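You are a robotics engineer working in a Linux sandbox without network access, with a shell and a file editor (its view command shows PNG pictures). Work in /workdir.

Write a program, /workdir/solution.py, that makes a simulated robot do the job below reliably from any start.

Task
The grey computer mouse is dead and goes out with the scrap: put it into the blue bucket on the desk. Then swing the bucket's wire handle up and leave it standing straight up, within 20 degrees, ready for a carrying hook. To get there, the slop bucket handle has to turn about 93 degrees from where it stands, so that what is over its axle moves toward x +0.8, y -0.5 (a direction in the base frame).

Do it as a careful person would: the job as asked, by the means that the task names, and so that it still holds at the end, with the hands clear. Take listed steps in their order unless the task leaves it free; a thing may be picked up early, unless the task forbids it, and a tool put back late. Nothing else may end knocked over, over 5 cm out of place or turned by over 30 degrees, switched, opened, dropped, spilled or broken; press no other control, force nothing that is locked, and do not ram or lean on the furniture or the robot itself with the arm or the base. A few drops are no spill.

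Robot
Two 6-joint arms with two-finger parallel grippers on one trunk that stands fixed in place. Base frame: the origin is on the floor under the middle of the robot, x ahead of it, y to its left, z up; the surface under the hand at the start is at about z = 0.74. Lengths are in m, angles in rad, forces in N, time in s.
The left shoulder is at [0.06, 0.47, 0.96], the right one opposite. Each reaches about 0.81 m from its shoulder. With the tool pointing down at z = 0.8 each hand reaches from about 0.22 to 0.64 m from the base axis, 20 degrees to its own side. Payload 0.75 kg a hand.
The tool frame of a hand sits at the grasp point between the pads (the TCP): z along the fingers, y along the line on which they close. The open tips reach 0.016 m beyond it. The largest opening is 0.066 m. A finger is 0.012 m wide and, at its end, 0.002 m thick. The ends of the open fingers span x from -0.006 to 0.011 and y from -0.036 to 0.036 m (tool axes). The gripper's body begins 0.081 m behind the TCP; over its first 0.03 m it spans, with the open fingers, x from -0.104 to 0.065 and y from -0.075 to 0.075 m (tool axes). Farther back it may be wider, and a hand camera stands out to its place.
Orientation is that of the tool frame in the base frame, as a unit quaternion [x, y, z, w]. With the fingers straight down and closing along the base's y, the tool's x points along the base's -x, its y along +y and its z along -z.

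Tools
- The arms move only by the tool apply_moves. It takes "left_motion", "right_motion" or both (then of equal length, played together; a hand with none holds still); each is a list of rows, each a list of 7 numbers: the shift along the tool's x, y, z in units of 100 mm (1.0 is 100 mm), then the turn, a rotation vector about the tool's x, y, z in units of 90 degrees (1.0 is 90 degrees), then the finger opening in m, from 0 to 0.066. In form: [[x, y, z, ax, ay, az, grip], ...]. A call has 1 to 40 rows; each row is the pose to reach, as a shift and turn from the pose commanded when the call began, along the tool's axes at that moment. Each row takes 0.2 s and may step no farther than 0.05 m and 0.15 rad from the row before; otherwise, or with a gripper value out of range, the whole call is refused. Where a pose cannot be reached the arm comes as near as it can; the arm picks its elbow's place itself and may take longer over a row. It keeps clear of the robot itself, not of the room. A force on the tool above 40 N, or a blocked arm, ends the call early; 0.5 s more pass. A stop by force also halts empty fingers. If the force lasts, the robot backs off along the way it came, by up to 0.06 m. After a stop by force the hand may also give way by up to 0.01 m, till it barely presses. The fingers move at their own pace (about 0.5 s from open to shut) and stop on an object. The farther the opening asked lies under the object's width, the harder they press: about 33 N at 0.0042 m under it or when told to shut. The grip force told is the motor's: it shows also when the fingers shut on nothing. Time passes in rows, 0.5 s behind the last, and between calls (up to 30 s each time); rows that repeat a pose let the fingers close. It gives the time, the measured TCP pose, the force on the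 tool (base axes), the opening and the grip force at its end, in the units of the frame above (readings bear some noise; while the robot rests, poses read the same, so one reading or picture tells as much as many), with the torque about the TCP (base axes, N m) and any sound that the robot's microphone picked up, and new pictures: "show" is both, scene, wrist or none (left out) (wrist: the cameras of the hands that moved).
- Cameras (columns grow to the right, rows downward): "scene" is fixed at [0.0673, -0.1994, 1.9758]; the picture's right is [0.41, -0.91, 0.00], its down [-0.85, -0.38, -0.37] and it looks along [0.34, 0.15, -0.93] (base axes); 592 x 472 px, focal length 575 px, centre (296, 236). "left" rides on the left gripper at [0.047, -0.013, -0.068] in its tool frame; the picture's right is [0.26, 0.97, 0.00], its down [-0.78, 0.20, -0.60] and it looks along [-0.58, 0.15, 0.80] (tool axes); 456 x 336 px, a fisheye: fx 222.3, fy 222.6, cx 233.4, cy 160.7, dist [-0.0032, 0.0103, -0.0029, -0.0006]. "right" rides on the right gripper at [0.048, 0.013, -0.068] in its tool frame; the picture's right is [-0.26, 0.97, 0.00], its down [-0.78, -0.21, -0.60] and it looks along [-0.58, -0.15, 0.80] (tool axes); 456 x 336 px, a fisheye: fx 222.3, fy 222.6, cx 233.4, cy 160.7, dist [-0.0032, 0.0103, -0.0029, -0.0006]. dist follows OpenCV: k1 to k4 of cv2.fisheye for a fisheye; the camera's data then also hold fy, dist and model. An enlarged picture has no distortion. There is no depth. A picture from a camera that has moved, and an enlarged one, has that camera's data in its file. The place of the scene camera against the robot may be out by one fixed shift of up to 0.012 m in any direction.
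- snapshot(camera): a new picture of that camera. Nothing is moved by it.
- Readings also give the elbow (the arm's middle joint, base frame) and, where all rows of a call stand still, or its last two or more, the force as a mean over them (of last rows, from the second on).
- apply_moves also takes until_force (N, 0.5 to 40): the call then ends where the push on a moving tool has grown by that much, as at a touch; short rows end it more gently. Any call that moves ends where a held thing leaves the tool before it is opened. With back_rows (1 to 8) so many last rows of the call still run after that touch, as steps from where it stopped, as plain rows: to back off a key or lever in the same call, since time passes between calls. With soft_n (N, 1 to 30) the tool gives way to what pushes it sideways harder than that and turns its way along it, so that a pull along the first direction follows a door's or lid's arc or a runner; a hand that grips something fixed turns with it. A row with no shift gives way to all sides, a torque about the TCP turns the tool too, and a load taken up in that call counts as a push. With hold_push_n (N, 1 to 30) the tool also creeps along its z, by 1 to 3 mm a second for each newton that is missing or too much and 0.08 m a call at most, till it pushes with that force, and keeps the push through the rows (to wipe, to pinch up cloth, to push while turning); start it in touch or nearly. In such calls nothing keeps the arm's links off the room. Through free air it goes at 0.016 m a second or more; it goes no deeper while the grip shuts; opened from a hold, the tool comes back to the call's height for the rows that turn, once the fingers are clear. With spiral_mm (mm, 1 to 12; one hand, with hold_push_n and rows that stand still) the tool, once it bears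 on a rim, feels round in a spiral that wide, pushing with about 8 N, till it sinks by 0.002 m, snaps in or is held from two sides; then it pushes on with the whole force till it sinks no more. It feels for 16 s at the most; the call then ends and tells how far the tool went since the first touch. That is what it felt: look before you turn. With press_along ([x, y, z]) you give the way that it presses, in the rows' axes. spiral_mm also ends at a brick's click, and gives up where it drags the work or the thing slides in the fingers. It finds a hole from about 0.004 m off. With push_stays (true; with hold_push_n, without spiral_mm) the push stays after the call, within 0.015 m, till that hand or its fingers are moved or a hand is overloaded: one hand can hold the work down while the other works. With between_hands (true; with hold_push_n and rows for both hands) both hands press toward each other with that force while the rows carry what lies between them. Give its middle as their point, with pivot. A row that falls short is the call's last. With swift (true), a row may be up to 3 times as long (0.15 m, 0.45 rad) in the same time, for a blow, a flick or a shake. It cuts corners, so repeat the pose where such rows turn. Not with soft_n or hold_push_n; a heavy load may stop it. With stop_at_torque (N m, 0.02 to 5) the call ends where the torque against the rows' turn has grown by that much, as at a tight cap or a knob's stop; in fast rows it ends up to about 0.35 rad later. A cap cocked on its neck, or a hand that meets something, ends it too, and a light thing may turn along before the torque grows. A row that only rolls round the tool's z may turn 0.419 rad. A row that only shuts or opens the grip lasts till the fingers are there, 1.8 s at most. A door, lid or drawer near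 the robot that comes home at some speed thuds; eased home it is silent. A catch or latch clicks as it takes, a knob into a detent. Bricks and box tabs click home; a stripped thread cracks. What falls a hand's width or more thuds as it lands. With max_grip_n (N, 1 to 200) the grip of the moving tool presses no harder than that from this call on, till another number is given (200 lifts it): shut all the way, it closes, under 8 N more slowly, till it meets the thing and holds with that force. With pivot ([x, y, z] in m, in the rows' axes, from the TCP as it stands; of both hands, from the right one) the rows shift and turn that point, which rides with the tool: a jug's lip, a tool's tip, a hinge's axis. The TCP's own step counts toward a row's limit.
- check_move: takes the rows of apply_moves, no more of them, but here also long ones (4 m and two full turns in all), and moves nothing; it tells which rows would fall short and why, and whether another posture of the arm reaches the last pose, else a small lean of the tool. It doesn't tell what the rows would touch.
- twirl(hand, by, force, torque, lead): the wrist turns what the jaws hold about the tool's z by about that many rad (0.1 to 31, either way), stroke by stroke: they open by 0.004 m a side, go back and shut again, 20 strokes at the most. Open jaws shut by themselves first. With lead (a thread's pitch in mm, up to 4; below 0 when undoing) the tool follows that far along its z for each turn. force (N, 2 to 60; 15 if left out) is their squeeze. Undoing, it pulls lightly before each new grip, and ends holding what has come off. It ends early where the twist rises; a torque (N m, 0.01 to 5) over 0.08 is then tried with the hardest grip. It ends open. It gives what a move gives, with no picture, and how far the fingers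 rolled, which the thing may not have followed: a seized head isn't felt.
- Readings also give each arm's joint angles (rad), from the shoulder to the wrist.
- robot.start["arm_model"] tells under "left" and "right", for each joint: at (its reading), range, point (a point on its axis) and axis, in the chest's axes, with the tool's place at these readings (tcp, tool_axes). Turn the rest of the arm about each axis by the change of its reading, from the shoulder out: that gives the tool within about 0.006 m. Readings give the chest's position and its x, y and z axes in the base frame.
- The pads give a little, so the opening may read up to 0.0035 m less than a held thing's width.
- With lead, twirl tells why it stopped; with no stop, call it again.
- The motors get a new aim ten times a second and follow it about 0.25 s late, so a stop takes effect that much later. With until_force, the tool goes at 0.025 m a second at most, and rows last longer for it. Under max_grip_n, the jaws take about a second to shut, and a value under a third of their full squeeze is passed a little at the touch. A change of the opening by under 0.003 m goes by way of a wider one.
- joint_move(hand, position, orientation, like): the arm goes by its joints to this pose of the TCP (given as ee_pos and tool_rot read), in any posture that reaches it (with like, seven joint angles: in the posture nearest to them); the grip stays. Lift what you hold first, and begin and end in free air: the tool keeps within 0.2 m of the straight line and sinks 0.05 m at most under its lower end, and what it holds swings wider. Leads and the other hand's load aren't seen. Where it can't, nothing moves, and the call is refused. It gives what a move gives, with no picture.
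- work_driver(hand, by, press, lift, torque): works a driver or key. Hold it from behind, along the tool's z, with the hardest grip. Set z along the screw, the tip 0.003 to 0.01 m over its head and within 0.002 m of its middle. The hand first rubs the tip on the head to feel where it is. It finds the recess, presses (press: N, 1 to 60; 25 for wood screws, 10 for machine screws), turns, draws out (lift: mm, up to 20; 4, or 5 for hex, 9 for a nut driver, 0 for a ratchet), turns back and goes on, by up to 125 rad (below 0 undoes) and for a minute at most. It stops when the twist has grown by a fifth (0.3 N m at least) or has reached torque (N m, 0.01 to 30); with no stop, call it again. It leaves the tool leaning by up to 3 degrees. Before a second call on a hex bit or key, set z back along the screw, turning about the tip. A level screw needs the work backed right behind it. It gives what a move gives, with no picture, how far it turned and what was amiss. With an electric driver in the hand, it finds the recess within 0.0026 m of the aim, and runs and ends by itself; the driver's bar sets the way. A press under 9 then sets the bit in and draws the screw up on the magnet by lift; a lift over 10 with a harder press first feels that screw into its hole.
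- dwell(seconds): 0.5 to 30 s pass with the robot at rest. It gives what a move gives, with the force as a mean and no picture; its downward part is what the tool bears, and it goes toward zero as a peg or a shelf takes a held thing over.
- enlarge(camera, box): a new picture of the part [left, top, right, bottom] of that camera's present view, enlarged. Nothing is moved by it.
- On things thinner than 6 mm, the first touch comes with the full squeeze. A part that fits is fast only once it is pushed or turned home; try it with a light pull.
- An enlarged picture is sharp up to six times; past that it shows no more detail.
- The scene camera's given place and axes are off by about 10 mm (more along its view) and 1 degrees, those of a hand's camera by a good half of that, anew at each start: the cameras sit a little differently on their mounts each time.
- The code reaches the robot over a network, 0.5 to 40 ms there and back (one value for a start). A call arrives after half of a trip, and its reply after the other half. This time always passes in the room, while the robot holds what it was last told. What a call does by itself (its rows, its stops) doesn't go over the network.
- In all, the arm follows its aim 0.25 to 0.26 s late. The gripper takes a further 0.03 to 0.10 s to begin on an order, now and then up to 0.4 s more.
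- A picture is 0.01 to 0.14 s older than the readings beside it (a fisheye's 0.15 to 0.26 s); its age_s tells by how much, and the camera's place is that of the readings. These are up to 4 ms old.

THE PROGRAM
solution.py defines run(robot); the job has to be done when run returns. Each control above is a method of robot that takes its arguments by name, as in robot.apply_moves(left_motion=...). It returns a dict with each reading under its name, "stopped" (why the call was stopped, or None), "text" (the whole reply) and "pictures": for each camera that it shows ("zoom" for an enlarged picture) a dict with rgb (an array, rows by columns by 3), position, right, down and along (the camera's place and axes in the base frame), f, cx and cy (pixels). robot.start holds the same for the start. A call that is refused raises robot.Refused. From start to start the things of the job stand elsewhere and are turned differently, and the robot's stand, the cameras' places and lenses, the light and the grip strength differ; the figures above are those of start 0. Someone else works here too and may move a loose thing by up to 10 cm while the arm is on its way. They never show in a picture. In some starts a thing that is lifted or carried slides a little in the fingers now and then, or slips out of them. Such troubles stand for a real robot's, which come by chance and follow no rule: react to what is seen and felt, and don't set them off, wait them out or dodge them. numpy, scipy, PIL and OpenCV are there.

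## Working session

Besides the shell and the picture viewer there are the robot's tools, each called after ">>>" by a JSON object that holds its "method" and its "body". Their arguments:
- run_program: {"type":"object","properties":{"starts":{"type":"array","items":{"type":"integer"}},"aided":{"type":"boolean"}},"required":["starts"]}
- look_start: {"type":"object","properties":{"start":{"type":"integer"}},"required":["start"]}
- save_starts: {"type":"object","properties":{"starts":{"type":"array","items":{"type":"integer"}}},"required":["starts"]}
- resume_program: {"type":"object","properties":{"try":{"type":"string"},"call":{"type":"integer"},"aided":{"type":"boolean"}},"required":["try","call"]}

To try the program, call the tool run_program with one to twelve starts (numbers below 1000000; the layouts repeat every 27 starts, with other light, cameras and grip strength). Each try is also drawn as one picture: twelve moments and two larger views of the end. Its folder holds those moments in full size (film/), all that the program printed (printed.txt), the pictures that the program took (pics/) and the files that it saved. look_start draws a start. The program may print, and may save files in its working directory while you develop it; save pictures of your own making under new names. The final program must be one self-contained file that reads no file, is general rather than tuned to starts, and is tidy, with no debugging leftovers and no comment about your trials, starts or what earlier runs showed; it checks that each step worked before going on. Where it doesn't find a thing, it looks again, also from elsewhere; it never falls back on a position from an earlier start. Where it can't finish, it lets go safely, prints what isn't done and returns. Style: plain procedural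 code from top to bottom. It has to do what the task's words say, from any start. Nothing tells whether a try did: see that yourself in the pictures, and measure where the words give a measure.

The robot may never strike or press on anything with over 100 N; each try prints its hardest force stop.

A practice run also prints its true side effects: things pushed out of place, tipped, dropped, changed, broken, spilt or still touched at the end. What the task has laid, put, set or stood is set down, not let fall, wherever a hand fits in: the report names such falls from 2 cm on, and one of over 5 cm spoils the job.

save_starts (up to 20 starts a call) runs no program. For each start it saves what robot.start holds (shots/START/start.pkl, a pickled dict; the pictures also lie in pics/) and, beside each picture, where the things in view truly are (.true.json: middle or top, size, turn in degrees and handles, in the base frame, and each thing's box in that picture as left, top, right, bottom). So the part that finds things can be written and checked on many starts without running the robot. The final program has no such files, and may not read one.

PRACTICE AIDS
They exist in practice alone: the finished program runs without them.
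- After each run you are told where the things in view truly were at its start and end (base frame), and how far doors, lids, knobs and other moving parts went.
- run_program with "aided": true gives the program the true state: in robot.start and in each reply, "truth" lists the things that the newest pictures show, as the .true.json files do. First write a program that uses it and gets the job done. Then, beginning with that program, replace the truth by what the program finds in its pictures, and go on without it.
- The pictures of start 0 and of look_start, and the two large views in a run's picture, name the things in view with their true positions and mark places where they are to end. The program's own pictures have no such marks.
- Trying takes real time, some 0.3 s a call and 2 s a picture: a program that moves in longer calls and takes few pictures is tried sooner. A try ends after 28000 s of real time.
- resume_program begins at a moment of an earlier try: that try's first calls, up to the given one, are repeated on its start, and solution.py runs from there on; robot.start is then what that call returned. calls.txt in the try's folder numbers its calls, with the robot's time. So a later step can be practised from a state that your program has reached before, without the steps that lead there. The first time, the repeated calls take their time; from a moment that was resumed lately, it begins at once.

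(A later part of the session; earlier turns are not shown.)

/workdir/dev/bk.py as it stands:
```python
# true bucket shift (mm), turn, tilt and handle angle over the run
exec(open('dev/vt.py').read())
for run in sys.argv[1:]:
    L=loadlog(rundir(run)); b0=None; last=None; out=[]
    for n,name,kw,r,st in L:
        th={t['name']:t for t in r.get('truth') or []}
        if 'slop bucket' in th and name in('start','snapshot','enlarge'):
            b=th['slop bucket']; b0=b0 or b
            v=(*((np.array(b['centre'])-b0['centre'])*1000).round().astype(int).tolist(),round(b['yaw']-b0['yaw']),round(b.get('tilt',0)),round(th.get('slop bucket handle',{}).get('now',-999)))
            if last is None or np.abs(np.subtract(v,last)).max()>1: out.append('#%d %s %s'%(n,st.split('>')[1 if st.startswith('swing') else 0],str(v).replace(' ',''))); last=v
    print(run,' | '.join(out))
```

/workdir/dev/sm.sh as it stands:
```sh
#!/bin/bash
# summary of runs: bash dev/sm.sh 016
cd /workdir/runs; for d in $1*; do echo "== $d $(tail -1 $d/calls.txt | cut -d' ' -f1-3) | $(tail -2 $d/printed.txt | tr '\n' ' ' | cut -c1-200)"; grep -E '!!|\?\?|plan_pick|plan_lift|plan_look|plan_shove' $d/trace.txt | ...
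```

>>> {"method": "run_program", "body": {"starts": [62,67,68,69,71,72,73,74,75,76,77,80], "aided": true}}

```text
start 62: the program ran to its end; ended at 206 s after 144 calls; force stops 0; side effects: none; picture: runs/025_start62/film.png
truly, at the start (base frame, m): grey mouse middle [0.553, -0.202, 0.762], turned -118.0 degrees; slop bucket middle [0.483, 0.277, 0.872], turned 81.0 degrees; slop bucket handle middle [0.614, 0.255, 0.978], turned to 93.0 degrees (shut 93.0, open -93.0); grey headphones middle [0.52, -0.485, 1.121], turned -90.0 degrees; computer music button middle [0.376, 0.669, 0.788], slid to -0.0 (shut 0.0, open 0.003); red memory card middle [0.23, 0.61, 0.759], turned -90.0 degrees; inkjet scanner output flap middle [0.573, -0.302, 1.446], turned to -0.0 degrees (shut 0.0, open 62.0); blue memory card middle [0.21, 0.61, 0.759], turned -90.0 degrees; memory card rack middle [0.25, 0.61, 0.747], turned -90.0 degrees; microphone boom middle [0.534, -0.7, 1.456], turned to 0.0 degrees (shut 0.0, open 70.0); computer backup button middle [0.376, 0.711, 0.788], slid to -0.0 (shut 0.0, open 0.003)
truly, at the end (base frame, m): grey mouse middle [0.464, 0.312, 0.763], turned 80.0 degrees; slop bucket middle [0.437, 0.318, 0.872], turned 76.0 degrees; slop bucket handle middle [0.441, 0.317, 1.118], turned to 1.7 degrees (shut 93.0, open -93.0); grey headphones middle [0.52, -0.485, 1.121], turned -90.0 degrees; blue memory card middle [0.21, 0.61, 0.759], turned -90.0 degrees; red memory card middle [0.23, 0.61, 0.759], turned -90.0 degrees; black memory card middle [0.25, 0.61, 0.759], turned -90.0 degrees; green memory card middle [0.27, 0.61, 0.759], turned -90.0 degrees; white memory card middle [0.29, 0.61, 0.759], turned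 -90.0 degrees; channel one fader middle [0.492, -0.655, 0.802], slid to -0.0 (shut 0.0, open 0.055); memory card rack middle [0.25, 0.61, 0.747], turned -90.0 degrees; channel two fader middle [0.492, -0.685, 0.802], slid to -0.0 (shut 0.0, open 0.055); channel one pan knob middle [0.58, -0.655, 0.822], turned to 120.0 degrees (shut 0.0, open 240.0)
truly, parts that move: slop bucket handle turns from 93 (shut) to -93 (open) degrees: 93 at the start, 1.7 to 93 on the way, 1.7 at the end; computer music button slides from 0 (shut) to 3 (open) mm: -0 at the start, -0 to -0 on the way, -0 at the end; inkjet scanner output flap turns from 0 (shut) to 62 (open) degrees: -0 at the start, -0 to -0 on the way, -0 at the end; microphone boom turns from 0 (shut) to 70 (open) degrees: 0 at the start, 0 to 0 on the way, 0 at the end; computer backup button slides from 0 (shut) to 3 (open) mm: -0 at the start, -0 to -0 on the way, -0 at the end; computer write button slides from 0 (shut) to 3 (open) mm: -0 at the start, -0 to -0 on the way, -0 at the end; channel one pan knob turns from 0 (shut) to 240 (open) degrees: 120 at the start, 120 to 120 on the way, 120 at the end; channel one fader slides from 0 (shut) to 55 (open) mm: -0 at the start, -0 to -0 on the way, -0 at the end
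The mouse lies in the bucket and the handle stands upright.

start 67: the program ran to its end; ended at 188 s after 121 calls; force stops 0; side effects: none; picture: runs/025_start67/film.png
truly, at the start (base frame, m): grey mouse middle [0.537, -0.402, 0.762], turned -118.0 degrees; slop bucket middle [0.461, 0.122, 0.872], turned 139.0 degrees; slop bucket handle middle [0.548, 0.222, 0.978], turned to 93.0 degrees (shut 93.0, open -93.0); grey headphones middle [0.52, -0.685, 1.121], turned -90.0 degrees; computer music button middle [0.376, 0.469, 0.788], slid to -0.0 (shut 0.0, open 0.003); computer backup button middle [0.376, 0.511, 0.788], slid to -0.0 (shut 0.0, open 0.003); computer write button middle [0.376, 0.553, 0.788], slid to -0.0 (shut 0.0, open 0.003); computer power button middle [0.376, 0.595, 0.788], slid to -0.0 (shut 0.0, open 0.003); blue memory card middle [0.21, 0.41, 0.759], turned -90.0 degrees; computer middle [0.45, 0.51, 0.785], turned -90.0 degrees; memory card rack middle [0.25, 0.41, 0.747], turned -90.0 degrees
truly, at the end (base frame, m): grey mouse middle [0.485, 0.136, 0.763], turned 96.0 degrees; slop bucket middle [0.461, 0.121, 0.872], turned 139.0 degrees; slop bucket handle middle [0.464, 0.125, 1.118], turned to 2.1 degrees (shut 93.0, open -93.0); grey headphones middle [0.52, -0.685, 1.121], turned -90.0 degrees; computer write button middle [0.376, 0.553, 0.788], slid to -0.0 (shut 0.0, open 0.003); computer backup button middle [0.376, 0.511, 0.788], slid to -0.0 (shut 0.0, open 0.003); computer music button middle [0.376, 0.469, 0.788], slid to -0.0 (shut 0.0, open 0.003); blue memory card middle [0.21, 0.41, 0.759], turned -90.0 degrees; red memory card middle [0.23, 0.41, 0.759], turned -90.0 degrees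; mouse mat middle [0.47, -0.3, 0.741], turned 180.0 degrees; microphone middle [0.396, -0.72, 1.338], turned to 0.0 degrees (shut 0.0, open 80.0); memory card rack middle [0.25, 0.41, 0.747], turned -90.0 degrees; computer middle [0.45, 0.51, 0.785], turned -90.0 degrees
truly, parts that move: slop bucket handle turns from 93 (shut) to -93 (open) degrees: 93 at the start, 2.1 to 93 on the way, 2.1 at the end; computer music button slides from 0 (shut) to 3 (open) mm: -0 at the start, -0 to -0 on the way, -0 at the end; computer backup button slides from 0 (shut) to 3 (open) mm: -0 at the start, -0 to -0 on the way, -0 at the end; computer write button slides from 0 (shut) to 3 (open) mm: -0 at the start, -0 to -0 on the way, -0 at the end; computer power button slides from 0 (shut) to 3 (open) mm: -0 at the start, -0 to -0 on the way, -0 at the end; curved monitor power switch turns from 0 (shut) to 24 (open) degrees: 24 at the start, 24 to 24 on the way, 24 at the end; microphone turns from 0 (shut) to 80 (open) degrees: 0 at the start, 0 to 0 on the way, 0 at the end
The mouse lies in the bucket and the handle stands upright.

start 68: the program ran to its end; ended at 181 s after 114 calls; force stops 0; side effects: none; picture: runs/025_start68/film.png
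truly, at the start (base frame, m): grey mouse middle [0.486, -0.202, 0.762], turned -118.0 degrees; slop bucket middle [0.441, 0.266, 0.872], turned 39.0 degrees; slop bucket handle middle [0.524, 0.163, 0.978], turned to 93.0 degrees (shut 93.0, open -93.0); grey headphones middle [0.52, -0.485, 1.121], turned -90.0 degrees; white memory card middle [0.29, 0.61, 0.759], turned -90.0 degrees; green memory card middle [0.27, 0.61, 0.759], turned -90.0 degrees; black memory card middle [0.25, 0.61, 0.759], turned -90.0 degrees; blue memory card middle [0.21, 0.61, 0.759], turned -90.0 degrees; memory card rack middle [0.25, 0.61, 0.747], turned -90.0 degrees; microphone boom middle [0.534, -0.7, 1.456], turned to 0.0 degrees (shut 0.0, open 70.0)
truly, at the end (base frame, m): grey mouse middle [0.468, 0.276, 0.763], turned 73.0 degrees; slop bucket middle [0.441, 0.273, 0.872], turned 39.0 degrees; slop bucket handle middle [0.443, 0.27, 1.118], turned to 1.5 degrees (shut 93.0, open -93.0); grey headphones middle [0.52, -0.485, 1.121], turned -90.0 degrees; blue memory card middle [0.21, 0.61, 0.759], turned -90.0 degrees; red memory card middle [0.23, 0.61, 0.759], turned -90.0 degrees; black memory card middle [0.25, 0.61, 0.759], turned -90.0 degrees; green memory card middle [0.27, 0.61, 0.759], turned -90.0 degrees; white memory card middle [0.29, 0.61, 0.759], turned -90.0 degrees; memory card rack middle [0.25, 0.61, 0.747], turned -90.0 degrees; channel one fader middle [0.492, -0.655, 0.802], slid to -0.0 (shut 0.0, open 0.055); computer music button middle [0.376, 0.669, 0.788], slid to -0.0 (shut 0.0, open 0.003); channel two fader middle [0.492, -0.685, 0.802], slid to -0.0 (shut 0.0, open 0.055); computer backup button middle [0.376, 0.711, 0.788], slid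 to -0.0 (shut 0.0, open 0.003); computer write button middle [0.376, 0.753, 0.788], slid to -0.0 (shut 0.0, open 0.003)
truly, parts that move: slop bucket handle turns from 93 (shut) to -93 (open) degrees: 93 at the start, 1.5 to 93 on the way, 1.5 at the end; microphone boom turns from 0 (shut) to 70 (open) degrees: 0 at the start, 0 to 0 on the way, 0 at the end; channel one pan knob turns from 0 (shut) to 240 (open) degrees: 120 at the start, 120 to 120 on the way, 120 at the end; channel one fader slides from 0 (shut) to 55 (open) mm: -0 at the start, -0 to -0 on the way, -0 at the end; channel two fader slides from 0 (shut) to 55 (open) mm: -0 at the start, -0 to -0 on the way, -0 at the end; channel three fader slides from 0 (shut) to 55 (open) mm: 17 at the start, 17 to 17 on the way, 17 at the end; curved monitor power switch turns from 0 (shut) to 24 (open) degrees: 24 at the start, 24 to 24 on the way, 24 at the end; computer music button slides from 0 (shut) to 3 (open) mm: -0 at the start, -0 to -0 on the way, -0 at the end
The mouse lies in the bucket and the handle stands upright.

start 69: the program ran to its end; ended at 253 s after 175 calls; force stops 0; side effects: none; picture: runs/025_start69/film.png
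truly, at the start (base frame, m): grey mouse middle [0.481, -0.302, 0.762], turned -118.0 degrees; slop bucket middle [0.443, 0.152, 0.872], turned -96.0 degrees; slop bucket handle middle [0.311, 0.166, 0.978], turned to 93.0 degrees (shut 93.0, open -93.0); grey headphones middle [0.52, -0.585, 1.121], turned -90.0 degrees; computer music button middle [0.376, 0.569, 0.788], slid to -0.0 (shut 0.0, open 0.003); white memory card middle [0.29, 0.51, 0.759], turned -90.0 degrees; inkjet scanner output flap middle [0.573, -0.402, 1.446], turned to -0.0 degrees (shut 0.0, open 62.0); green memory card middle [0.27, 0.51, 0.759], turned -90.0 degrees; computer backup button middle [0.376, 0.611, 0.788], slid to -0.0 (shut 0.0, open 0.003); black memory card middle [0.25, 0.51, 0.759], turned -90.0 degrees; red memory card middle [0.23, 0.51, 0.759], turned -90.0 degrees; blue memory card middle [0.21, 0.51, 0.759], turned -90.0 degrees; memory card rack middle [0.25, 0.51, 0.747], turned -90.0 degrees; computer write button middle [0.376, 0.653, 0.788], slid to -0.0 (shut 0.0, open 0.003); computer middle [0.45, 0.61, 0.785], turned -90.0 degrees
truly, at the end (base frame, m): grey mouse middle [0.471, 0.162, 0.763], turned 102.0 degrees; slop bucket middle [0.441, 0.157, 0.872], turned -96.0 degrees; slop bucket handle middle [0.444, 0.157, 1.118], turned to -1.2 degrees (shut 93.0, open -93.0); grey headphones middle [0.52, -0.585, 1.121], turned -90.0 degrees; microphone middle [0.396, -0.62, 1.338], turned to 0.0 degrees (shut 0.0, open 80.0); blue memory card middle [0.21, 0.51, 0.759], turned -90.0 degrees; red memory card middle [0.23, 0.51, 0.759], turned -90.0 degrees; black memory card middle [0.25, 0.51, 0.759], turned -90.0 degrees; green memory card middle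 [0.27, 0.51, 0.759], turned -90.0 degrees; white memory card middle [0.29, 0.51, 0.759], turned -90.0 degrees; computer backup button middle [0.376, 0.611, 0.788], slid to -0.0 (shut 0.0, open 0.003); memory card rack middle [0.25, 0.51, 0.747], turned -90.0 degrees; computer write button middle [0.376, 0.653, 0.788], slid to -0.0 (shut 0.0, open 0.003); computer middle [0.45, 0.61, 0.785], turned -90.0 degrees; mouse mat middle [0.414, -0.2, 0.741], turned 180.0 degrees
truly, parts that move: slop bucket handle turns from 93 (shut) to -93 (open) degrees: 93 at the start, -93 to 93 on the way, -1.2 at the end; computer music button slides from 0 (shut) to 3 (open) mm: -0 at the start, -0 to -0 on the way, -0 at the end; inkjet scanner output flap turns from 0 (shut) to 62 (open) degrees: -0 at the start, -0 to -0 on the way, -0 at the end; computer backup button slides from 0 (shut) to 3 (open) mm: -0 at the start, -0 to -0 on the way, -0 at the end; computer write button slides from 0 (shut) to 3 (open) mm: -0 at the start, -0 to -0 on the way, -0 at the end; channel one pan knob turns from 0 (shut) to 240 (open) degrees: 120 at the start, 120 to 120 on the way, 120 at the end; computer power button slides from 0 (shut) to 3 (open) mm: -0 at the start, -0 to -0 on the way, -0 at the end; microphone turns from 0 (shut) to 80 (open) degrees: 0 at the start, 0 to 0 on the way, 0 at the end
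The mouse lies in the bucket and the handle stands upright.

start 71: the program ran to its end; ended at 197 s after 132 calls; force stops 0; side effects: none; picture: runs/025_start71/film.png
truly, at the start (base frame, m): grey mouse middle [0.541, -0.402, 0.762], turned -118.0 degrees; slop bucket middle [0.474, 0.104, 0.872], turned -64.0 degrees; slop bucket handle middle [0.354, 0.047, 0.978], turned to 93.0 degrees (shut 93.0, open -93.0); grey headphones middle [0.52, -0.685, 1.121], turned -90.0 degrees; computer music button middle [0.376, 0.469, 0.788], slid to -0.0 (shut 0.0, open 0.003); computer backup button middle [0.376, 0.511, 0.788], slid to -0.0 (shut 0.0, open 0.003); computer write button middle [0.376, 0.553, 0.788], slid to -0.0 (shut 0.0, open 0.003); inkjet scanner output flap middle [0.573, -0.502, 1.446], turned to -0.0 degrees (shut 0.0, open 62.0); computer power button middle [0.376, 0.595, 0.788], slid to -0.0 (shut 0.0, open 0.003); black memory card middle [0.25, 0.41, 0.759], turned -90.0 degrees; red memory card middle [0.23, 0.41, 0.759], turned -90.0 degrees; blue memory card middle [0.21, 0.41, 0.759], turned -90.0 degrees; computer middle [0.45, 0.51, 0.785], turned -90.0 degrees; memory card rack middle [0.25, 0.41, 0.747], turned -90.0 degrees
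truly, at the end (base frame, m): grey mouse middle [0.465, 0.123, 0.763], turned 174.0 degrees; slop bucket middle [0.475, 0.104, 0.872], turned -64.0 degrees; slop bucket handle middle [0.474, 0.103, 1.118], turned to 0.6 degrees (shut 93.0, open -93.0); grey headphones middle [0.52, -0.685, 1.121], turned -90.0 degrees; computer music button middle [0.376, 0.469, 0.788], slid to -0.0 (shut 0.0, open 0.003); blue memory card middle [0.21, 0.41, 0.759], turned -90.0 degrees; black memory card middle [0.25, 0.41, 0.759], turned -90.0 degrees; microphone middle [0.396, -0.72, 1.338], turned to 0.0 degrees (shut 0.0, open 80.0); mouse mat middle [0.474, -0.3, 0.741], turned -180.0 degrees; memory card rack middle [0.25, 0.41, 0.747], turned -90.0 degrees; computer middle [0.45, 0.51, 0.785], turned -90.0 degrees
truly, parts that move: slop bucket handle turns from 93 (shut) to -93 (open) degrees: 93 at the start, 0.6 to 93 on the way, 0.6 at the end; computer music button slides from 0 (shut) to 3 (open) mm: -0 at the start, -0 to -0 on the way, -0 at the end; computer backup button slides from 0 (shut) to 3 (open) mm: -0 at the start, -0 to -0 on the way, -0 at the end; computer write button slides from 0 (shut) to 3 (open) mm: -0 at the start, -0 to -0 on the way, -0 at the end; inkjet scanner output flap turns from 0 (shut) to 62 (open) degrees: -0 at the start, -0 to -0 on the way, -0 at the end; computer power button slides from 0 (shut) to 3 (open) mm: -0 at the start, -0 to -0 on the way, -0 at the end; curved monitor power switch turns from 0 (shut) to 24 (open) degrees: 24 at the start, 24 to 24 on the way, 24 at the end; microphone turns from 0 (shut) to 80 (open) degrees: 0 at the start, 0 to 0 on the way, 0 at the end
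The mouse lies in the bucket and the handle stands upright.

start 72: the program ran to its end; ended at 618 s after 437 calls; force stops 0; side effects: none; picture: runs/025_start72/film.png
truly, at the start (base frame, m): grey mouse middle [0.553, -0.402, 0.762], turned -118.0 degrees; slop bucket middle [0.46, 0.085, 0.872], turned -24.0 degrees; slop bucket handle middle [0.407, -0.037, 0.978], turned to 93.0 degrees (shut 93.0, open -93.0); grey headphones middle [0.52, -0.685, 1.121], turned -90.0 degrees; computer music button middle [0.376, 0.469, 0.788], slid to -0.0 (shut 0.0, open 0.003); computer backup button middle [0.376, 0.511, 0.788], slid to -0.0 (shut 0.0, open 0.003); computer write button middle [0.376, 0.553, 0.788], slid to -0.0 (shut 0.0, open 0.003); computer power button middle [0.376, 0.595, 0.788], slid to -0.0 (shut 0.0, open 0.003); white memory card middle [0.29, 0.41, 0.759], turned -90.0 degrees; red memory card middle [0.23, 0.41, 0.759], turned -90.0 degrees; blue memory card middle [0.21, 0.41, 0.759], turned -90.0 degrees; computer middle [0.45, 0.51, 0.785], turned -90.0 degrees; memory card rack middle [0.25, 0.41, 0.747], turned -90.0 degrees
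truly, at the end (base frame, m): grey mouse middle [0.482, 0.11, 0.763], turned 126.0 degrees; slop bucket middle [0.461, 0.085, 0.872], turned -23.0 degrees; slop bucket handle middle [0.46, 0.082, 1.118], turned to 1.3 degrees (shut 93.0, open -93.0); grey headphones middle [0.52, -0.685, 1.121], turned -90.0 degrees; computer write button middle [0.376, 0.553, 0.788], slid to -0.0 (shut 0.0, open 0.003); computer power button middle [0.376, 0.595, 0.788], slid to -0.0 (shut 0.0, open 0.003); computer backup button middle [0.376, 0.511, 0.788], slid to -0.0 (shut 0.0, open 0.003); computer music button middle [0.376, 0.469, 0.788], slid to -0.0 (shut 0.0, open 0.003); blue memory card middle [0.21, 0.41, 0.759], turned -90.0 degrees; red memory card middle [0.23, 0.41, 0.759], turned -90.0 degrees; black memory card middle [0.25, 0.41, 0.759], turned -90.0 degrees; memory card rack middle [0.25, 0.41, 0.747], turned -90.0 degrees; mouse mat middle [0.486, -0.3, 0.741], turned 180.0 degrees; computer middle [0.45, 0.51, 0.785], turned -90.0 degrees
truly, parts that move: slop bucket handle turns from 93 (shut) to -93 (open) degrees: 93 at the start, 1.3 to 93 on the way, 1.3 at the end; computer music button slides from 0 (shut) to 3 (open) mm: -0 at the start, -0 to -0 on the way, -0 at the end; computer backup button slides from 0 (shut) to 3 (open) mm: -0 at the start, -0 to -0 on the way, -0 at the end; computer write button slides from 0 (shut) to 3 (open) mm: -0 at the start, -0 to -0 on the way, -0 at the end; computer power button slides from 0 (shut) to 3 (open) mm: -0 at the start, -0 to -0 on the way, -0 at the end; microphone turns from 0 (shut) to 80 (open) degrees: 0 at the start, 0 to 0 on the way, 0 at the end; curved monitor power switch turns from 0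 (shut) to 24 (open) degrees: 24 at the start, 24 to 24 on the way, 24 at the end
The mouse lies in the bucket and the handle stands upright.

start 73: the program ran to its end; ended at 192 s after 131 calls; force stops 0; side effects: none; picture: runs/025_start73/film.png
truly, at the start (base frame, m): grey mouse middle [0.51, -0.33, 0.762], turned -118.0 degrees; slop bucket middle [0.419, 0.119, 0.872], turned -166.0 degrees; slop bucket handle middle [0.387, 0.248, 0.978], turned to 93.0 degrees (shut 93.0, open -93.0); grey headphones middle [0.52, -0.585, 1.121], turned -90.0 degrees; computer music button middle [0.376, 0.569, 0.788], slid to -0.0 (shut 0.0, open 0.003); white memory card middle [0.29, 0.51, 0.759], turned -90.0 degrees; computer backup button middle [0.376, 0.611, 0.788], slid to -0.0 (shut 0.0, open 0.003); blue memory card middle [0.21, 0.51, 0.759], turned -90.0 degrees; memory card rack middle [0.25, 0.51, 0.747], turned -90.0 degrees; computer write button middle [0.376, 0.653, 0.788], slid to -0.0 (shut 0.0, open 0.003); computer middle [0.45, 0.61, 0.785], turned -90.0 degrees; computer power button middle [0.376, 0.695, 0.788], slid to -0.0 (shut 0.0, open 0.003)
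truly, at the end (base frame, m): grey mouse middle [0.448, 0.113, 0.763], turned 85.0 degrees; slop bucket middle [0.42, 0.118, 0.872], turned -166.0 degrees; slop bucket handle middle [0.419, 0.119, 1.118], turned to 0.5 degrees (shut 93.0, open -93.0); grey headphones middle [0.52, -0.585, 1.121], turned -90.0 degrees; computer music button middle [0.376, 0.569, 0.788], slid to -0.0 (shut 0.0, open 0.003); memory card rack middle [0.25, 0.51, 0.747], turned -90.0 degrees; mouse mat middle [0.443, -0.228, 0.741], turned 180.0 degrees; computer middle [0.45, 0.61, 0.785], turned -90.0 degrees
truly, parts that move: slop bucket handle turns from 93 (shut) to -93 (open) degrees: 93 at the start, 0.5 to 93 on the way, 0.5 at the end; computer music button slides from 0 (shut) to 3 (open) mm: -0 at the start, -0 to -0 on the way, -0 at the end; computer backup button slides from 0 (shut) to 3 (open) mm: -0 at the start, -0 to -0 on the way, -0 at the end; computer write button slides from 0 (shut) to 3 (open) mm: -0 at the start, -0 to -0 on the way, -0 at the end; computer power button slides from 0 (shut) to 3 (open) mm: -0 at the start, -0 to -0 on the way, -0 at the end; channel one pan knob turns from 0 (shut) to 240 (open) degrees: 120 at the start, 120 to 120 on the way, 120 at the end; microphone turns from 0 (shut) to 80 (open) degrees: 0 at the start, 0 to 0 on the way, 0 at the end
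The mouse lies in the bucket and the handle stands upright.

start 74: the program ran to its end; ended at 202 s after 133 calls; force stops 0; side effects: none; picture: runs/025_start74/film.png
truly, at the start (base frame, m): grey mouse middle [0.48, -0.302, 0.762], turned -118.0 degrees; slop bucket middle [0.465, 0.134, 0.872], turned -18.0 degrees; slop bucket handle middle [0.424, 0.008, 0.978], turned to 93.0 degrees (shut 93.0, open -93.0); grey headphones middle [0.52, -0.585, 1.121], turned -90.0 degrees; computer music button middle [0.376, 0.569, 0.788], slid to -0.0 (shut 0.0, open 0.003); computer backup button middle [0.376, 0.611, 0.788], slid to -0.0 (shut 0.0, open 0.003); blue memory card middle [0.21, 0.51, 0.759], turned -90.0 degrees; memory card rack middle [0.25, 0.51, 0.747], turned -90.0 degrees; computer write button middle [0.376, 0.653, 0.788], slid to -0.0 (shut 0.0, open 0.003); computer middle [0.45, 0.61, 0.785], turned -90.0 degrees; computer power button middle [0.376, 0.695, 0.788], slid to -0.0 (shut 0.0, open 0.003)
truly, at the end (base frame, m): grey mouse middle [0.496, 0.14, 0.763], turned 106.0 degrees; slop bucket middle [0.466, 0.134, 0.872], turned -18.0 degrees; slop bucket handle middle [0.466, 0.136, 1.118], turned to -0.5 degrees (shut 93.0, open -93.0); grey headphones middle [0.52, -0.585, 1.121], turned -90.0 degrees; memory card rack middle [0.25, 0.51, 0.747], turned -90.0 degrees; mouse mat middle [0.413, -0.2, 0.741], turned 180.0 degrees; computer middle [0.45, 0.61, 0.785], turned -90.0 degrees; remote control pod middle [0.635, -0.525, 0.848], turned -110.0 degrees
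truly, parts that move: slop bucket handle turns from 93 (shut) to -93 (open) degrees: 93 at the start, -0.5 to 93 on the way, -0.5 at the end; computer music button slides from 0 (shut) to 3 (open) mm: -0 at the start, -0 to -0 on the way, -0 at the end; computer backup button slides from 0 (shut) to 3 (open) mm: -0 at the start, -0 to -0 on the way, -0 at the end; computer write button slides from 0 (shut) to 3 (open) mm: -0 at the start, -0 to -0 on the way, -0 at the end; computer power button slides from 0 (shut) to 3 (open) mm: -0 at the start, -0 to -0 on the way, -0 at the end
The mouse lies in the bucket and the handle stands upright.

start 75: the program ran to its end; ended at 249 s after 162 calls; force stops 0; side effects: none; picture: runs/025_start75/film.png
truly, at the start (base frame, m): grey mouse middle [0.553, -0.352, 0.762], turned -118.0 degrees; slop bucket middle [0.438, 0.107, 0.872], turned -134.0 degrees; slop bucket handle middle [0.342, 0.199, 0.978], turned to 93.0 degrees (shut 93.0, open -93.0); grey headphones middle [0.52, -0.635, 1.121], turned -90.0 degrees; computer music button middle [0.376, 0.519, 0.788], slid to -0.0 (shut 0.0, open 0.003); computer backup button middle [0.376, 0.561, 0.788], slid to -0.0 (shut 0.0, open 0.003); white memory card middle [0.29, 0.46, 0.759], turned -90.0 degrees; computer write button middle [0.376, 0.603, 0.788], slid to -0.0 (shut 0.0, open 0.003); green memory card middle [0.27, 0.46, 0.759], turned -90.0 degrees; black memory card middle [0.25, 0.46, 0.759], turned -90.0 degrees; red memory card middle [0.23, 0.46, 0.759], turned -90.0 degrees; blue memory card middle [0.21, 0.46, 0.759], turned -90.0 degrees; memory card rack middle [0.25, 0.46, 0.747], turned -90.0 degrees; computer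 middle [0.45, 0.56, 0.785], turned -90.0 degrees
truly, at the end (base frame, m): grey mouse middle [0.468, 0.104, 0.763], turned 95.0 degrees; slop bucket middle [0.441, 0.103, 0.872], turned -133.0 degrees; slop bucket handle middle [0.435, 0.108, 1.118], turned to 3.1 degrees (shut 93.0, open -93.0); grey headphones middle [0.52, -0.635, 1.121], turned -90.0 degrees; blue memory card middle [0.21, 0.46, 0.759], turned -90.0 degrees; red memory card middle [0.23, 0.46, 0.759], turned -90.0 degrees; black memory card middle [0.25, 0.46, 0.759], turned -90.0 degrees; green memory card middle [0.27, 0.46, 0.759], turned -90.0 degrees; white memory card middle [0.29, 0.46, 0.759], turned -90.0 degrees; memory card rack middle [0.25, 0.46, 0.747], turned -90.0 degrees; computer middle [0.45, 0.56, 0.785], turned -90.0 degrees; mouse mat middle [0.486, -0.25, 0.741], turned 180.0 degrees
truly, parts that move: slop bucket handle turns from 93 (shut) to -93 (open) degrees: 93 at the start, 3.1 to 93 on the way, 3.1 at the end; computer music button slides from 0 (shut) to 3 (open) mm: -0 at the start, -0 to -0 on the way, -0 at the end; computer backup button slides from 0 (shut) to 3 (open) mm: -0 at the start, -0 to -0 on the way, -0 at the end; computer write button slides from 0 (shut) to 3 (open) mm: -0 at the start, -0 to -0 on the way, -0 at the end; microphone turns from 0 (shut) to 80 (open) degrees: 0 at the start, 0 to 0 on the way, 0 at the end
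The mouse lies in the bucket and the handle stands upright.

start 76: the program ran to its end; ended at 195 s after 129 calls; force stops 0; side effects: none; picture: runs/025_start76/film.png
truly, at the start (base frame, m): grey mouse middle [0.484, -0.402, 0.762], turned -118.0 degrees; slop bucket middle [0.444, 0.073, 0.872], turned 133.0 degrees; slop bucket handle middle [0.541, 0.163, 0.978], turned to 93.0 degrees (shut 93.0, open -93.0); grey headphones middle [0.52, -0.685, 1.121], turned -90.0 degrees; computer music button middle [0.376, 0.469, 0.788], slid to -0.0 (shut 0.0, open 0.003); computer backup button middle [0.376, 0.511, 0.788], slid to -0.0 (shut 0.0, open 0.003); computer write button middle [0.376, 0.553, 0.788], slid to -0.0 (shut 0.0, open 0.003); red memory card middle [0.23, 0.41, 0.759], turned -90.0 degrees; blue memory card middle [0.21, 0.41, 0.759], turned -90.0 degrees; computer middle [0.45, 0.51, 0.785], turned -90.0 degrees; memory card rack middle [0.25, 0.41, 0.747], turned -90.0 degrees
truly, at the end (base frame, m): grey mouse middle [0.481, 0.073, 0.763], turned 89.0 degrees; slop bucket middle [0.444, 0.073, 0.872], turned 133.0 degrees; slop bucket handle middle [0.448, 0.076, 1.118], turned to 2.1 degrees (shut 93.0, open -93.0); grey headphones middle [0.52, -0.685, 1.121], turned -90.0 degrees; computer backup button middle [0.376, 0.511, 0.788], slid to -0.0 (shut 0.0, open 0.003); computer music button middle [0.376, 0.469, 0.788], slid to -0.0 (shut 0.0, open 0.003); mouse mat middle [0.417, -0.3, 0.741], turned 180.0 degrees; red memory card middle [0.23, 0.41, 0.759], turned -90.0 degrees; blue memory card middle [0.21, 0.41, 0.759], turned -90.0 degrees; black memory card middle [0.25, 0.41, 0.759],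 turned -90.0 degrees; green memory card middle [0.27, 0.41, 0.759], turned -90.0 degrees; memory card rack middle [0.25, 0.41, 0.747], turned -90.0 degrees; microphone middle [0.396, -0.72, 1.338], turned to 0.0 degrees (shut 0.0, open 80.0); computer middle [0.45, 0.51, 0.785], turned -90.0 degrees
truly, parts that move: slop bucket handle turns from 93 (shut) to -93 (open) degrees: 93 at the start, 2.1 to 93 on the way, 2.1 at the end; computer music button slides from 0 (shut) to 3 (open) mm: -0 at the start, -0 to -0 on the way, -0 at the end; computer backup button slides from 0 (shut) to 3 (open) mm: -0 at the start, -0 to -0 on the way, -0 at the end; computer write button slides from 0 (shut) to 3 (open) mm: -0 at the start, -0 to -0 on the way, -0 at the end; microphone turns from 0 (shut) to 80 (open) degrees: 0 at the start, 0 to 0 on the way, 0 at the end
The mouse lies in the bucket and the handle stands upright.

start 77: the program ran to its end; ended at 182 s after 118 calls; force stops 0; side effects: none; picture: runs/025_start77/film.png
truly, at the start (base frame, m): grey mouse middle [0.51, -0.377, 0.762], turned -118.0 degrees; slop bucket middle [0.477, 0.099, 0.872], turned -136.0 degrees; slop bucket handle middle [0.385, 0.194, 0.978], turned to 93.0 degrees (shut 93.0, open -93.0); grey headphones middle [0.52, -0.635, 1.121], turned -90.0 degrees; computer music button middle [0.376, 0.519, 0.788], slid to -0.0 (shut 0.0, open 0.003); computer backup button middle [0.376, 0.561, 0.788], slid to -0.0 (shut 0.0, open 0.003); white memory card middle [0.29, 0.46, 0.759], turned -90.0 degrees; green memory card middle [0.27, 0.46, 0.759], turned -90.0 degrees; black memory card middle [0.25, 0.46, 0.759], turned -90.0 degrees; blue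 memory card middle [0.21, 0.46, 0.759], turned -90.0 degrees; memory card rack middle [0.25, 0.46, 0.747], turned -90.0 degrees; computer middle [0.45, 0.56, 0.785], turned -90.0 degrees
truly, at the end (base frame, m): grey mouse middle [0.499, 0.097, 0.763], turned 94.0 degrees; slop bucket middle [0.481, 0.098, 0.872], turned -137.0 degrees; slop bucket handle middle [0.48, 0.098, 1.118], turned to 0.4 degrees (shut 93.0, open -93.0); grey headphones middle [0.52, -0.635, 1.121], turned -90.0 degrees; computer backup button middle [0.376, 0.561, 0.788], slid to -0.0 (shut 0.0, open 0.003); computer write button middle [0.376, 0.603, 0.788], slid to -0.0 (shut 0.0, open 0.003); computer music button middle [0.376, 0.519, 0.788], slid to -0.0 (shut 0.0, open 0.003); black memory card middle [0.25, 0.46, 0.759], turned -90.0 degrees; computer power button middle [0.376, 0.645, 0.788], slid to -0.0 (shut 0.0, open 0.003); green memory card middle [0.27, 0.46, 0.759], turned -90.0 degrees; white memory card middle [0.29, 0.46, 0.759], turned -90.0 degrees; memory card rack middle [0.25, 0.46, 0.747], turned -90.0 degrees; mouse mat middle [0.443, -0.275, 0.741], turned 180.0 degrees; computer middle [0.45, 0.56, 0.785], turned -90.0 degrees
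truly, parts that move: slop bucket handle turns from 93 (shut) to -93 (open) degrees: 93 at the start, 0.4 to 93 on the way, 0.4 at the end; computer music button slides from 0 (shut) to 3 (open) mm: -0 at the start, -0 to -0 on the way, -0 at the end; computer backup button slides from 0 (shut) to 3 (open) mm: -0 at the start, -0 to -0 on the way, -0 at the end; channel one fader slides from 0 (shut) to 55 (open) mm: -0 at the start, -0 to -0 on the way, -0 at the end; computer write button slides from 0 (shut) to 3 (open) mm: -0 at the start, -0 to -0 on the way, -0 at the end; computer power button slides from 0 (shut) to 3 (open) mm: -0 at the start, -0 to -0 on the way, -0 at the end; microphone turns from 0 (shut) to 80 (open) degrees: 0 at the start, 0 to 0 on the way, 0 at the end
The mouse lies in the bucket and the handle stands upright.

start 80: the program ran to its end; ended at 182 s after 122 calls; force stops 0; side effects: none; picture: runs/025_start80/film.png
truly, at the start (base frame, m): grey mouse middle [0.554, -0.202, 0.762], turned -118.0 degrees; slop bucket middle [0.432, 0.297, 0.872], turned 91.0 degrees; slop bucket handle middle [0.565, 0.299, 0.978], turned to 93.0 degrees (shut 93.0, open -93.0); grey headphones middle [0.52, -0.485, 1.121], turned -90.0 degrees; channel one fader middle [0.492, -0.655, 0.802], slid to -0.0 (shut 0.0, open 0.055)
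truly, at the end (base frame, m): grey mouse middle [0.449, 0.278, 0.763], turned 58.0 degrees; slop bucket middle [0.428, 0.294, 0.872], turned 92.0 degrees; slop bucket handle middle [0.432, 0.294, 1.118], turned to 1.8 degrees (shut 93.0, open -93.0); grey headphones middle [0.52, -0.485, 1.121], turned -90.0 degrees; blue memory card middle [0.21, 0.61, 0.759], turned -90.0 degrees; red memory card middle [0.23, 0.61, 0.759], turned -90.0 degrees; black memory card middle [0.25, 0.61, 0.759], turned -90.0 degrees; green memory card middle [0.27, 0.61, 0.759], turned -90.0 degrees; channel one fader middle [0.492, -0.655, 0.802], slid to -0.0 (shut 0.0, open 0.055); white memory card middle [0.29, 0.61, 0.759], turned -90.0 degrees; memory card rack middle [0.25, 0.61, 0.747], turned -90.0 degrees; computer music button middle [0.376, 0.669, 0.788], slid to -0.0 (shut 0.0, open 0.003); channel two fader middle [0.492, -0.685, 0.802], slid to -0.0 (shut 0.0, open 0.055); computer backup button middle [0.376, 0.711, 0.788], slid to -0.0 (shut 0.0, open 0.003); channel three fader middle [0.508, -0.715, 0.805], slid to 0.017 (shut 0.0, open 0.055); computer write button middle [0.376, 0.753, 0.788], slid to -0.0 (shut 0.0, open 0.003)
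truly, parts that move: slop bucket handle turns from 93 (shut) to -93 (open) degrees: 93 at the start, 1.8 to 93 on the way, 1.8 at the end; channel one fader slides from 0 (shut) to 55 (open) mm: -0 at the start, -0 to -0 on the way, -0 at the end; channel one pan knob turns from 0 (shut) to 240 (open) degrees: 120 at the start, 120 to 120 on the way, 120 at the end; computer music button slides from 0 (shut) to 3 (open) mm: -0 at the start, -0 to -0 on the way, -0 at the end; channel two fader slides from 0 (shut) to 55 (open) mm: -0 at the start, -0 to -0 on the way, -0 at the end; channel three fader slides from 0 (shut) to 55 (open) mm: 17 at the start, 17 to 17 on the way, 17 at the end; microphone turns from 0 (shut) to 80 (open) degrees: 0 at the start, 0 to 0 on the way, 0 at the end; computer backup button slides from 0 (shut) to 3 (open) mm: -0 at the start, -0 to -0 on the way, -0 at the end
The mouse lies in the bucket and the handle stands upright.
```

```bash
cd /workdir; W=150 bash dev/sm.sh 025 | grep -vE 'plan_pick.*room 0.0[0-9]|plan_lift 0' 
```

```text
== 025_start62 144 205.7 s | The mouse lies in the bucket and the handle stands upright. 
 ?? travel failed left [-1.138 0.719 1.234 0.065 0.909 -0.214]
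 plan_lift -0.014 left [53 43 50 -8] 1.4s
 s56 left handle ?? MISS [0.33, 0.32, 0.17, 0.11, 'n25/122'] [1.383] err [-0.156] 0.2s
 s57 left handle ?? MISS [0.17, 0.14, 0.13, 0.13, 'n23/124'] [1.383] err [-0.156] 0.3s
== 025_start67 121 187.5 s | The mouse lies in the bucket and the handle stands upright. 
== 025_start68 114 180.6 s | The mouse lies in the bucket and the handle stands upright. 
== 025_start69 175 252.5 s | The mouse lies in the bucket and the handle stands upright. 
 s51 left bucket ?? MISS [0.28, 0.28, 'n32/117'] [0.443 0.147 3.023] err [-0.001 -0.005 -0.014] 0.1s
 s53 left bucket ?? MISS [0.26, 0.26, 'n30/117'] [0.451 0.146 3.014] err [ 0.007 -0.006 -0.023] 0.1s
 s55 left bucket ?? MISS [0.11, 0.11, 'n34/117'] [0.458 0.146 3.016] err [ 0.014 -0.006 -0.02 ] 0.1s
 s57 left bucket ?? MISS [0.13, 0.13, 'n35/117'] [0.466 0.143 3.019] err [ 0.022 -0.009 -0.018] 0.1s
 s60 left handle ?? MISS [0.28, 0.28, 0.14, 0.12, 'n55/120'] [1.522] err [-1.672] 0.2s
 ?? glide failed left
 s64 scene handle ?? MISS [0.17, 0.17, 'n28/124'] [3.194] err [0.] 0.1s
 s65 scene handle ?? MISS [0.17, 0.17, 0.17, 0.1, 'n28/124'] [3.194] err [0.] 0.1s
== 025_start71 132 196.8 s | The mouse lies in the bucket and the handle stands upright. 
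== 025_start72 437 618.1 s | The mouse lies in the bucket and the handle stands upright. 
#32 47.7 move_mouse>set_down>travel>follow r 28 [ 0.52 -0.402 0.812] F [6 4 0] w 0.0002 !! stopped in row 11 (right hand): the held thing left the too
 ?? travel failed right [0.542 0.852 1.32 0.668 1.485 0.788]
#92 142.2 move_mouse>lay_in_bucket>over_bucket>hoist>follow l 11 [ 0.401 -0.168 0.878] F [ 2 -7 1] w 0.0 !! stopped in row 8 (left hand): the held thi
#150 213.7 move_mouse>lay_in_bucket>over_bucket>hoist>follow l 11 [ 0.385 -0.166 0.877] F [ 0 -1 1] w 0.0 !! stopped in row 10 (left hand): the held t
 route left 0.04 ?? NONE 1.0s
#268 379.1 move_mouse>pick>glide l 6 [ 0.372 -0.109 0.787] F [-4 15 2] w 0.0 !! stopped in row 6 (left hand): the held thing left the tool
 ?? glide failed left
#318 446.7 move_mouse>lay_in_bucket>over_bucket>hoist>follow l 10 [ 0.398 -0.154 0.869] F [ 1 -4 2] w 0.0 !! stopped in row 9 (left hand): the held th
== 025_start73 131 192.4 s | The mouse lies in the bucket and the handle stands upright. 
== 025_start74 133 202.4 s | The mouse lies in the bucket and the handle stands upright. 
 s51 left handle ?? MISS [0.32, 0.32, 0.29, 0.29, 'n68/120'] [1.333] err [-0.203] 0.2s
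 s52 left handle ?? MISS [0.33, 0.3, 0.26, 0.25, 'n69/120'] [1.333] err [-0.203] 0.4s
== 025_start75 162 249.3 s | The mouse lies in the bucket and the handle stands upright. 
#61 99.9 move_mouse>pick>glide l 6 [ 0.344 -0.136 0.804] F [ 0 3 -1] w 0.0 !! stopped in row 6 (left hand): the held thing left the tool
 ?? glide failed left
== 025_start76 129 195.1 s | The mouse lies in the bucket and the handle stands upright. 
 s33 left bucket ?? MISS [0.28, 0.28, 0.08, 0.02, 'n41/117'] [0.441 0.073 0.763] err [-0.003 0. 0.012] 0.2s
== 025_start77 118 182.0 s | The mouse lies in the bucket and the handle stands upright. 
== 025_start80 122 181.8 s | The mouse lies in the bucket and the handle stands upright. 
 s44 left handle ?? MISS [0.34, 0.34, 0.1, 0.1, 'n26/118'] [0.882] err [-0.451] 0.1s
 s45 left handle ?? MISS [0.3, 0.28, 0.26, 0.26, 'n48/124'] [0.882] err [-0.451] 0.3s
 s49 left handle ?? MISS [0.36, 0.35, 0.1, 0.1, 'n26/116'] [1.332] err [-0.206] 0.2s
 s50 left handle ?? MISS [0.25, 0.22, 0.2, 0.19, 'n37/124'] [1.332] err [-0.206] 0.3s
```

```bash
cd /workdir && grep -vE '^ +dq' runs/025_start69/trace.txt | sed -n '/plan_lift/,/s65/p' | head -42 | sed -E 's/ +/ /g; s/swing_handle>//' | cut -c1-150; python3 dev/bk.py 25.69 | tail -30 | cut -c1-130 | head -24; grep -E 'plan_pick|plan_entry' runs/025_start72/trace.txt; grep -E 'plan_pick|plan_entry' runs/025_start71/trace.txt; python3 dev/gr.py 25 | grep -E '25.7[12]'
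```

```text
 plan_lift 0.026 left [ 4 31 10 0] 4.4s
#94 147.5 scoop>travel>follow l 15 [0.333 0.393 1.083] F [-5 6 -4] w 0.0655 
 s36 scene bucket ok [0.58, 0.57, 0.57, 0.57, 'n166/166'] [0.442 0.143 3.025] err [-0.001 -0.009 -0.012] 0.2s
#97 151.1 scoop>travel>follow l 9 [0.302 0.238 1.062] F [-4 12 -4] w 0.0655 
 s37 scene bucket ok [0.62, 0.61, 0.61, 0.61, 'n122/166'] [0.442 0.143 3.025] err [-0.001 -0.009 -0.012] 0.2s
#100 154.4 scoop>travel>follow l 8 [0.238 0.143 1.034] F [ 0 -2 6] w 0.0655 
 s38 scene bucket ok [0.53, 0.52, 0.52, 0.52, 'n153/166'] [0.442 0.143 3.025] err [-0.001 -0.009 -0.012] 0.3s
 s39 left bucket ok [0.68, 0.68, 'n117/186'] [0.439 0.146 3.025] err [-0.004 -0.006 -0.012] 0.1s
 s40 left handle ok [0.64, 0.63, 'n79/124'] [-0.044] err [0.009] 0.1s
#105 159.5 scoop>glide l 10 [0.3 0.159 0.991] F [-2 -3 6] w 0.0655 
 s41 left bucket ok [0.74, 0.74, 'n106/190'] [0.439 0.147 3.018] err [-0.004 -0.005 -0.018] 0.1s
 s42 left handle ok [0.52, 0.52, 0.52, 'n71/120'] [-0.048] err [0.004] 0.1s
#108 162.0 scoop>glide l 4 [0.302 0.16 0.991] F [ 1 -13 -2] w 0.0655 
#109 163.3 scoop>glide l 4 [0.302 0.16 0.992] F [-2 0 -8] w 0.0655 
#110 166.3 scoop>glide l 12 [0.305 0.159 1.055] F [ -1 1 -10] w 0.0658 
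 s43 left bucket ok [0.77, 0.77, 'n109/181'] [0.44 0.148 3.018] err [-0.003 -0.004 -0.019] 0.1s
 s44 left handle ok [0.6, 0.6, 0.6, 0.3, 'n50/118'] [0.304] err [0.007] 0.2s
#113 169.9 sweep>glide l 9 [0.358 0.152 1.103] F [-7 13 -6] w 0.0657 
 s45 left bucket ok [0.75, 0.75, 'n59/119'] [0.442 0.148 3.022] err [-0.002 -0.004 -0.015] 0.1s
 s46 left handle ok [0.59, 0.59, 0.21, 0.13, 'n31/88'] [0.774] err [0.005] 0.2s
#116 173.7 sweep>glide l 10 [0.428 0.143 1.136] F [-10 15 -9] w 0.0657 
 s47 left bucket ok [0.41, 0.41, 'n39/117'] [0.442 0.149 3.003] err [-0.002 -0.003 -0.034] 0.1s
 s48 left handle ok [0.69, 0.33, 0.32, 0.24, 'n39/98'] [1.311] err [-0.] 0.2s
#119 177.3 true_up>glide l 9 [0.463 0.139 1.135] F [-13 13 -8] w 0.0657 
 s49 left bucket ok [0.32, 0.32, 'n34/117'] [0.443 0.148 3.014] err [-0.001 -0.004 -0.023] 0.1s
 s50 left handle ok [0.5, 0.49, 0.18, 0.1, 'n43/110'] [1.514] err [-0.001] 0.1s
#122 179.8 true_up>glide l 4 [0.471 0.138 1.135] F [-11 12 -9] w 0.0657 
 s51 left bucket ?? MISS [0.28, 0.28, 'n32/117'] [0.443 0.147 3.023] err [-0.001 -0.005 -0.014] 0.1s
 s52 left handle ok [0.5, 0.5, 0.49, 0.18, 'n43/112'] [1.515] err [-0.058] 0.2s
#125 182.5 true_up>glide l 4 [0.479 0.137 1.134] F [-15 14 -9] w 0.0657 
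 s53 left bucket ?? MISS [0.26, 0.26, 'n30/117'] [0.451 0.146 3.014] err [ 0.007 -0.006 -0.023] 0.1s
 s54 left handle ok [0.47, 0.47, 0.46, 0.21, 'n40/110'] [1.515] err [-0.108] 0.2s
#128 185.1 true_up>glide l 4 [0.487 0.136 1.134] F [-14 15 -11] w 0.0657 
 s55 left bucket ?? MISS [0.11, 0.11, 'n34/117'] [0.458 0.146 3.016] err [ 0.014 -0.006 -0.02 ] 0.1s
 s56 left handle ok [0.45, 0.41, 0.21, 0.21, 'n44/112'] [1.515] err [-0.171] 0.2s
#131 187.7 true_up>glide l 4 [0.494 0.137 1.132] F [-14 16 -11] w 0.0657 
 s57 left bucket ?? MISS [0.13, 0.13, 'n35/117'] [0.466 0.143 3.019] err [ 0.022 -0.009 -0.018] 0.1s
 s58 left handle ok [0.48, 0.48, 0.47, 0.2, 'n43/110'] [1.515] err [-0.208] 0.2s
#134 190.3 true_up>glide l 4 [0.502 0.135 1.131] F [-16 16 -10] w 0.0653 
 s59 left bucket ok [0.39, 0.12, 'n26/117'] [0.445 0.146 3.017] err [ 0.001 -0.006 -0.02 ] 0.1s
 s60 left handle ?? MISS [0.28, 0.28, 0.14, 0.12, 'n55/120'] [1.522] err [-1.672] 0.2s
 s61 left handle ok [0.45, 0.34, 0.32, 0.3, 'n63/122'] [2.044] err [-1.15] 0.3s
25.69 #0  (0,0,0,0,0,93) | #112 scoop (0,0,0,0,0,73) | #115 sweep (1,0,0,0,0,46) | #118 sweep (1,0,0,0,0,15) | #121 true_up (1,0,0
   plan_pick right tilt -46 side -0.8 room 0.014 [ 0.393 -0.15 ] from [ 0.555 -0.428 -0.476]
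   plan_pick right tilt -48 side -0.8 room 0.007 [ 0.385 -0.175] from [ 0.535 -0.412 -0.911]
   plan_pick left tilt 41 side -0.2 room 0.022 None from [ 0.391 -0.173  2.405]
   plan_entry 0.020 pitch 32 0.4s
   plan_pick left tilt 39 side -0.8 room 0.025 None from [ 0.384 -0.166  2.405]
   plan_entry 0.020 pitch 30 0.5s
   plan_pick right tilt -22 side -0.1 room 0.034 [ 0.394 -0.154] from [ 0.389 -0.173  2.705]
   plan_pick left tilt 41 side -1.0 room 0.023 None from [ 0.398 -0.15   2.553]
   plan_entry 0.020 pitch 31 0.5s
   plan_entry 0.021 pitch 30 0.5s
   plan_entry 0.020 pitch 29 0.6s
   plan_entry 0.020 pitch 29 0.5s
   plan_entry 0.020 pitch 29 0.6s
   plan_entry 0.020 pitch 31 0.7s
   plan_pick left tilt 43 side -0.2 room 0.018 None from [ 0.404 -0.145  2.567]
   plan_pick left tilt 40 side -0.1 room 0.024 None from [ 0.393 -0.142  2.568]
   plan_entry 0.020 pitch 30 0.6s
   plan_pick left tilt 48 side -1.0 room 0.013 None from [ 0.4   -0.138  2.48 ]
   plan_entry 0.020 pitch 35 0.4s
   plan_entry 0.020 pitch 44 0.4s
   plan_entry 0.020 pitch 52 0.3s
   plan_entry 0.020 pitch 52 0.4s
   plan_pick right tilt -42 side -0.2 room 0.023 [ 0.402 -0.129] from [ 0.549 -0.411 -0.499]
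   plan_pick left tilt 43 side -0.4 room 0.026 None from [ 0.409 -0.12   2.49 ]
   plan_entry 0.020 pitch 30 0.4s
   plan_entry 0.020 pitch 29 0.5s
   plan_entry 0.020 pitch 32 0.4s
25.71 #30 r tilt -42 tip [37.6 -0.2 18.1] w 41.2..41.2 F 33 ok 16s
25.71 #68 l tilt 42 tip [32.8 -1.9 12.6] w 41.1..41.3 F 32 ok 30s
25.72 #30 r tilt -46 tip [35.2 -0.6 18.4] w 41.5..41.5 F 22 SLIP #32 dt 4.3 dz 41 dxy 50
25.72 #54 r tilt -48 tip [34.5  1.6 20.2] w 41.5..41.4 F 22 ok 15s
25.72 #88 l tilt 40 tip [33.2 -1.  12.3] w 41.4..41.4 F 21 SLIP #92 dt 5.5 dz 114 dxy 52
25.72 #146 l tilt 39 tip [31.7 -0.4 12.2] w 42.2..42.1 F 22 SLIP #150 dt 6.2 dz 114 dxy 45
25.72 #183 r tilt -24 tip [38.5 -0.6 12.9] w 41.5..41.5 F 22 ok 7s
25.72 #218 l tilt 40 tip [33.9 -0.6 11.7] w 41.7..41.4 F 22 ok 53s
25.72 #267 l tilt 41 tip [32.5 -1.8 13. ] w 41.5..41.5 F 22 SLIP #268 dt 2.6 dz 24 dxy 10
25.72 #314 l tilt 39 tip [35.3 -0.6 13.8] w 41.4..41.4 F 22 SLIP #318 dt 6.0 dz 105 dxy 56
25.72 #369 l tilt 47 tip [31.  -0.3 13.3] w 41.4..41.4 F 22 ok 33s
```

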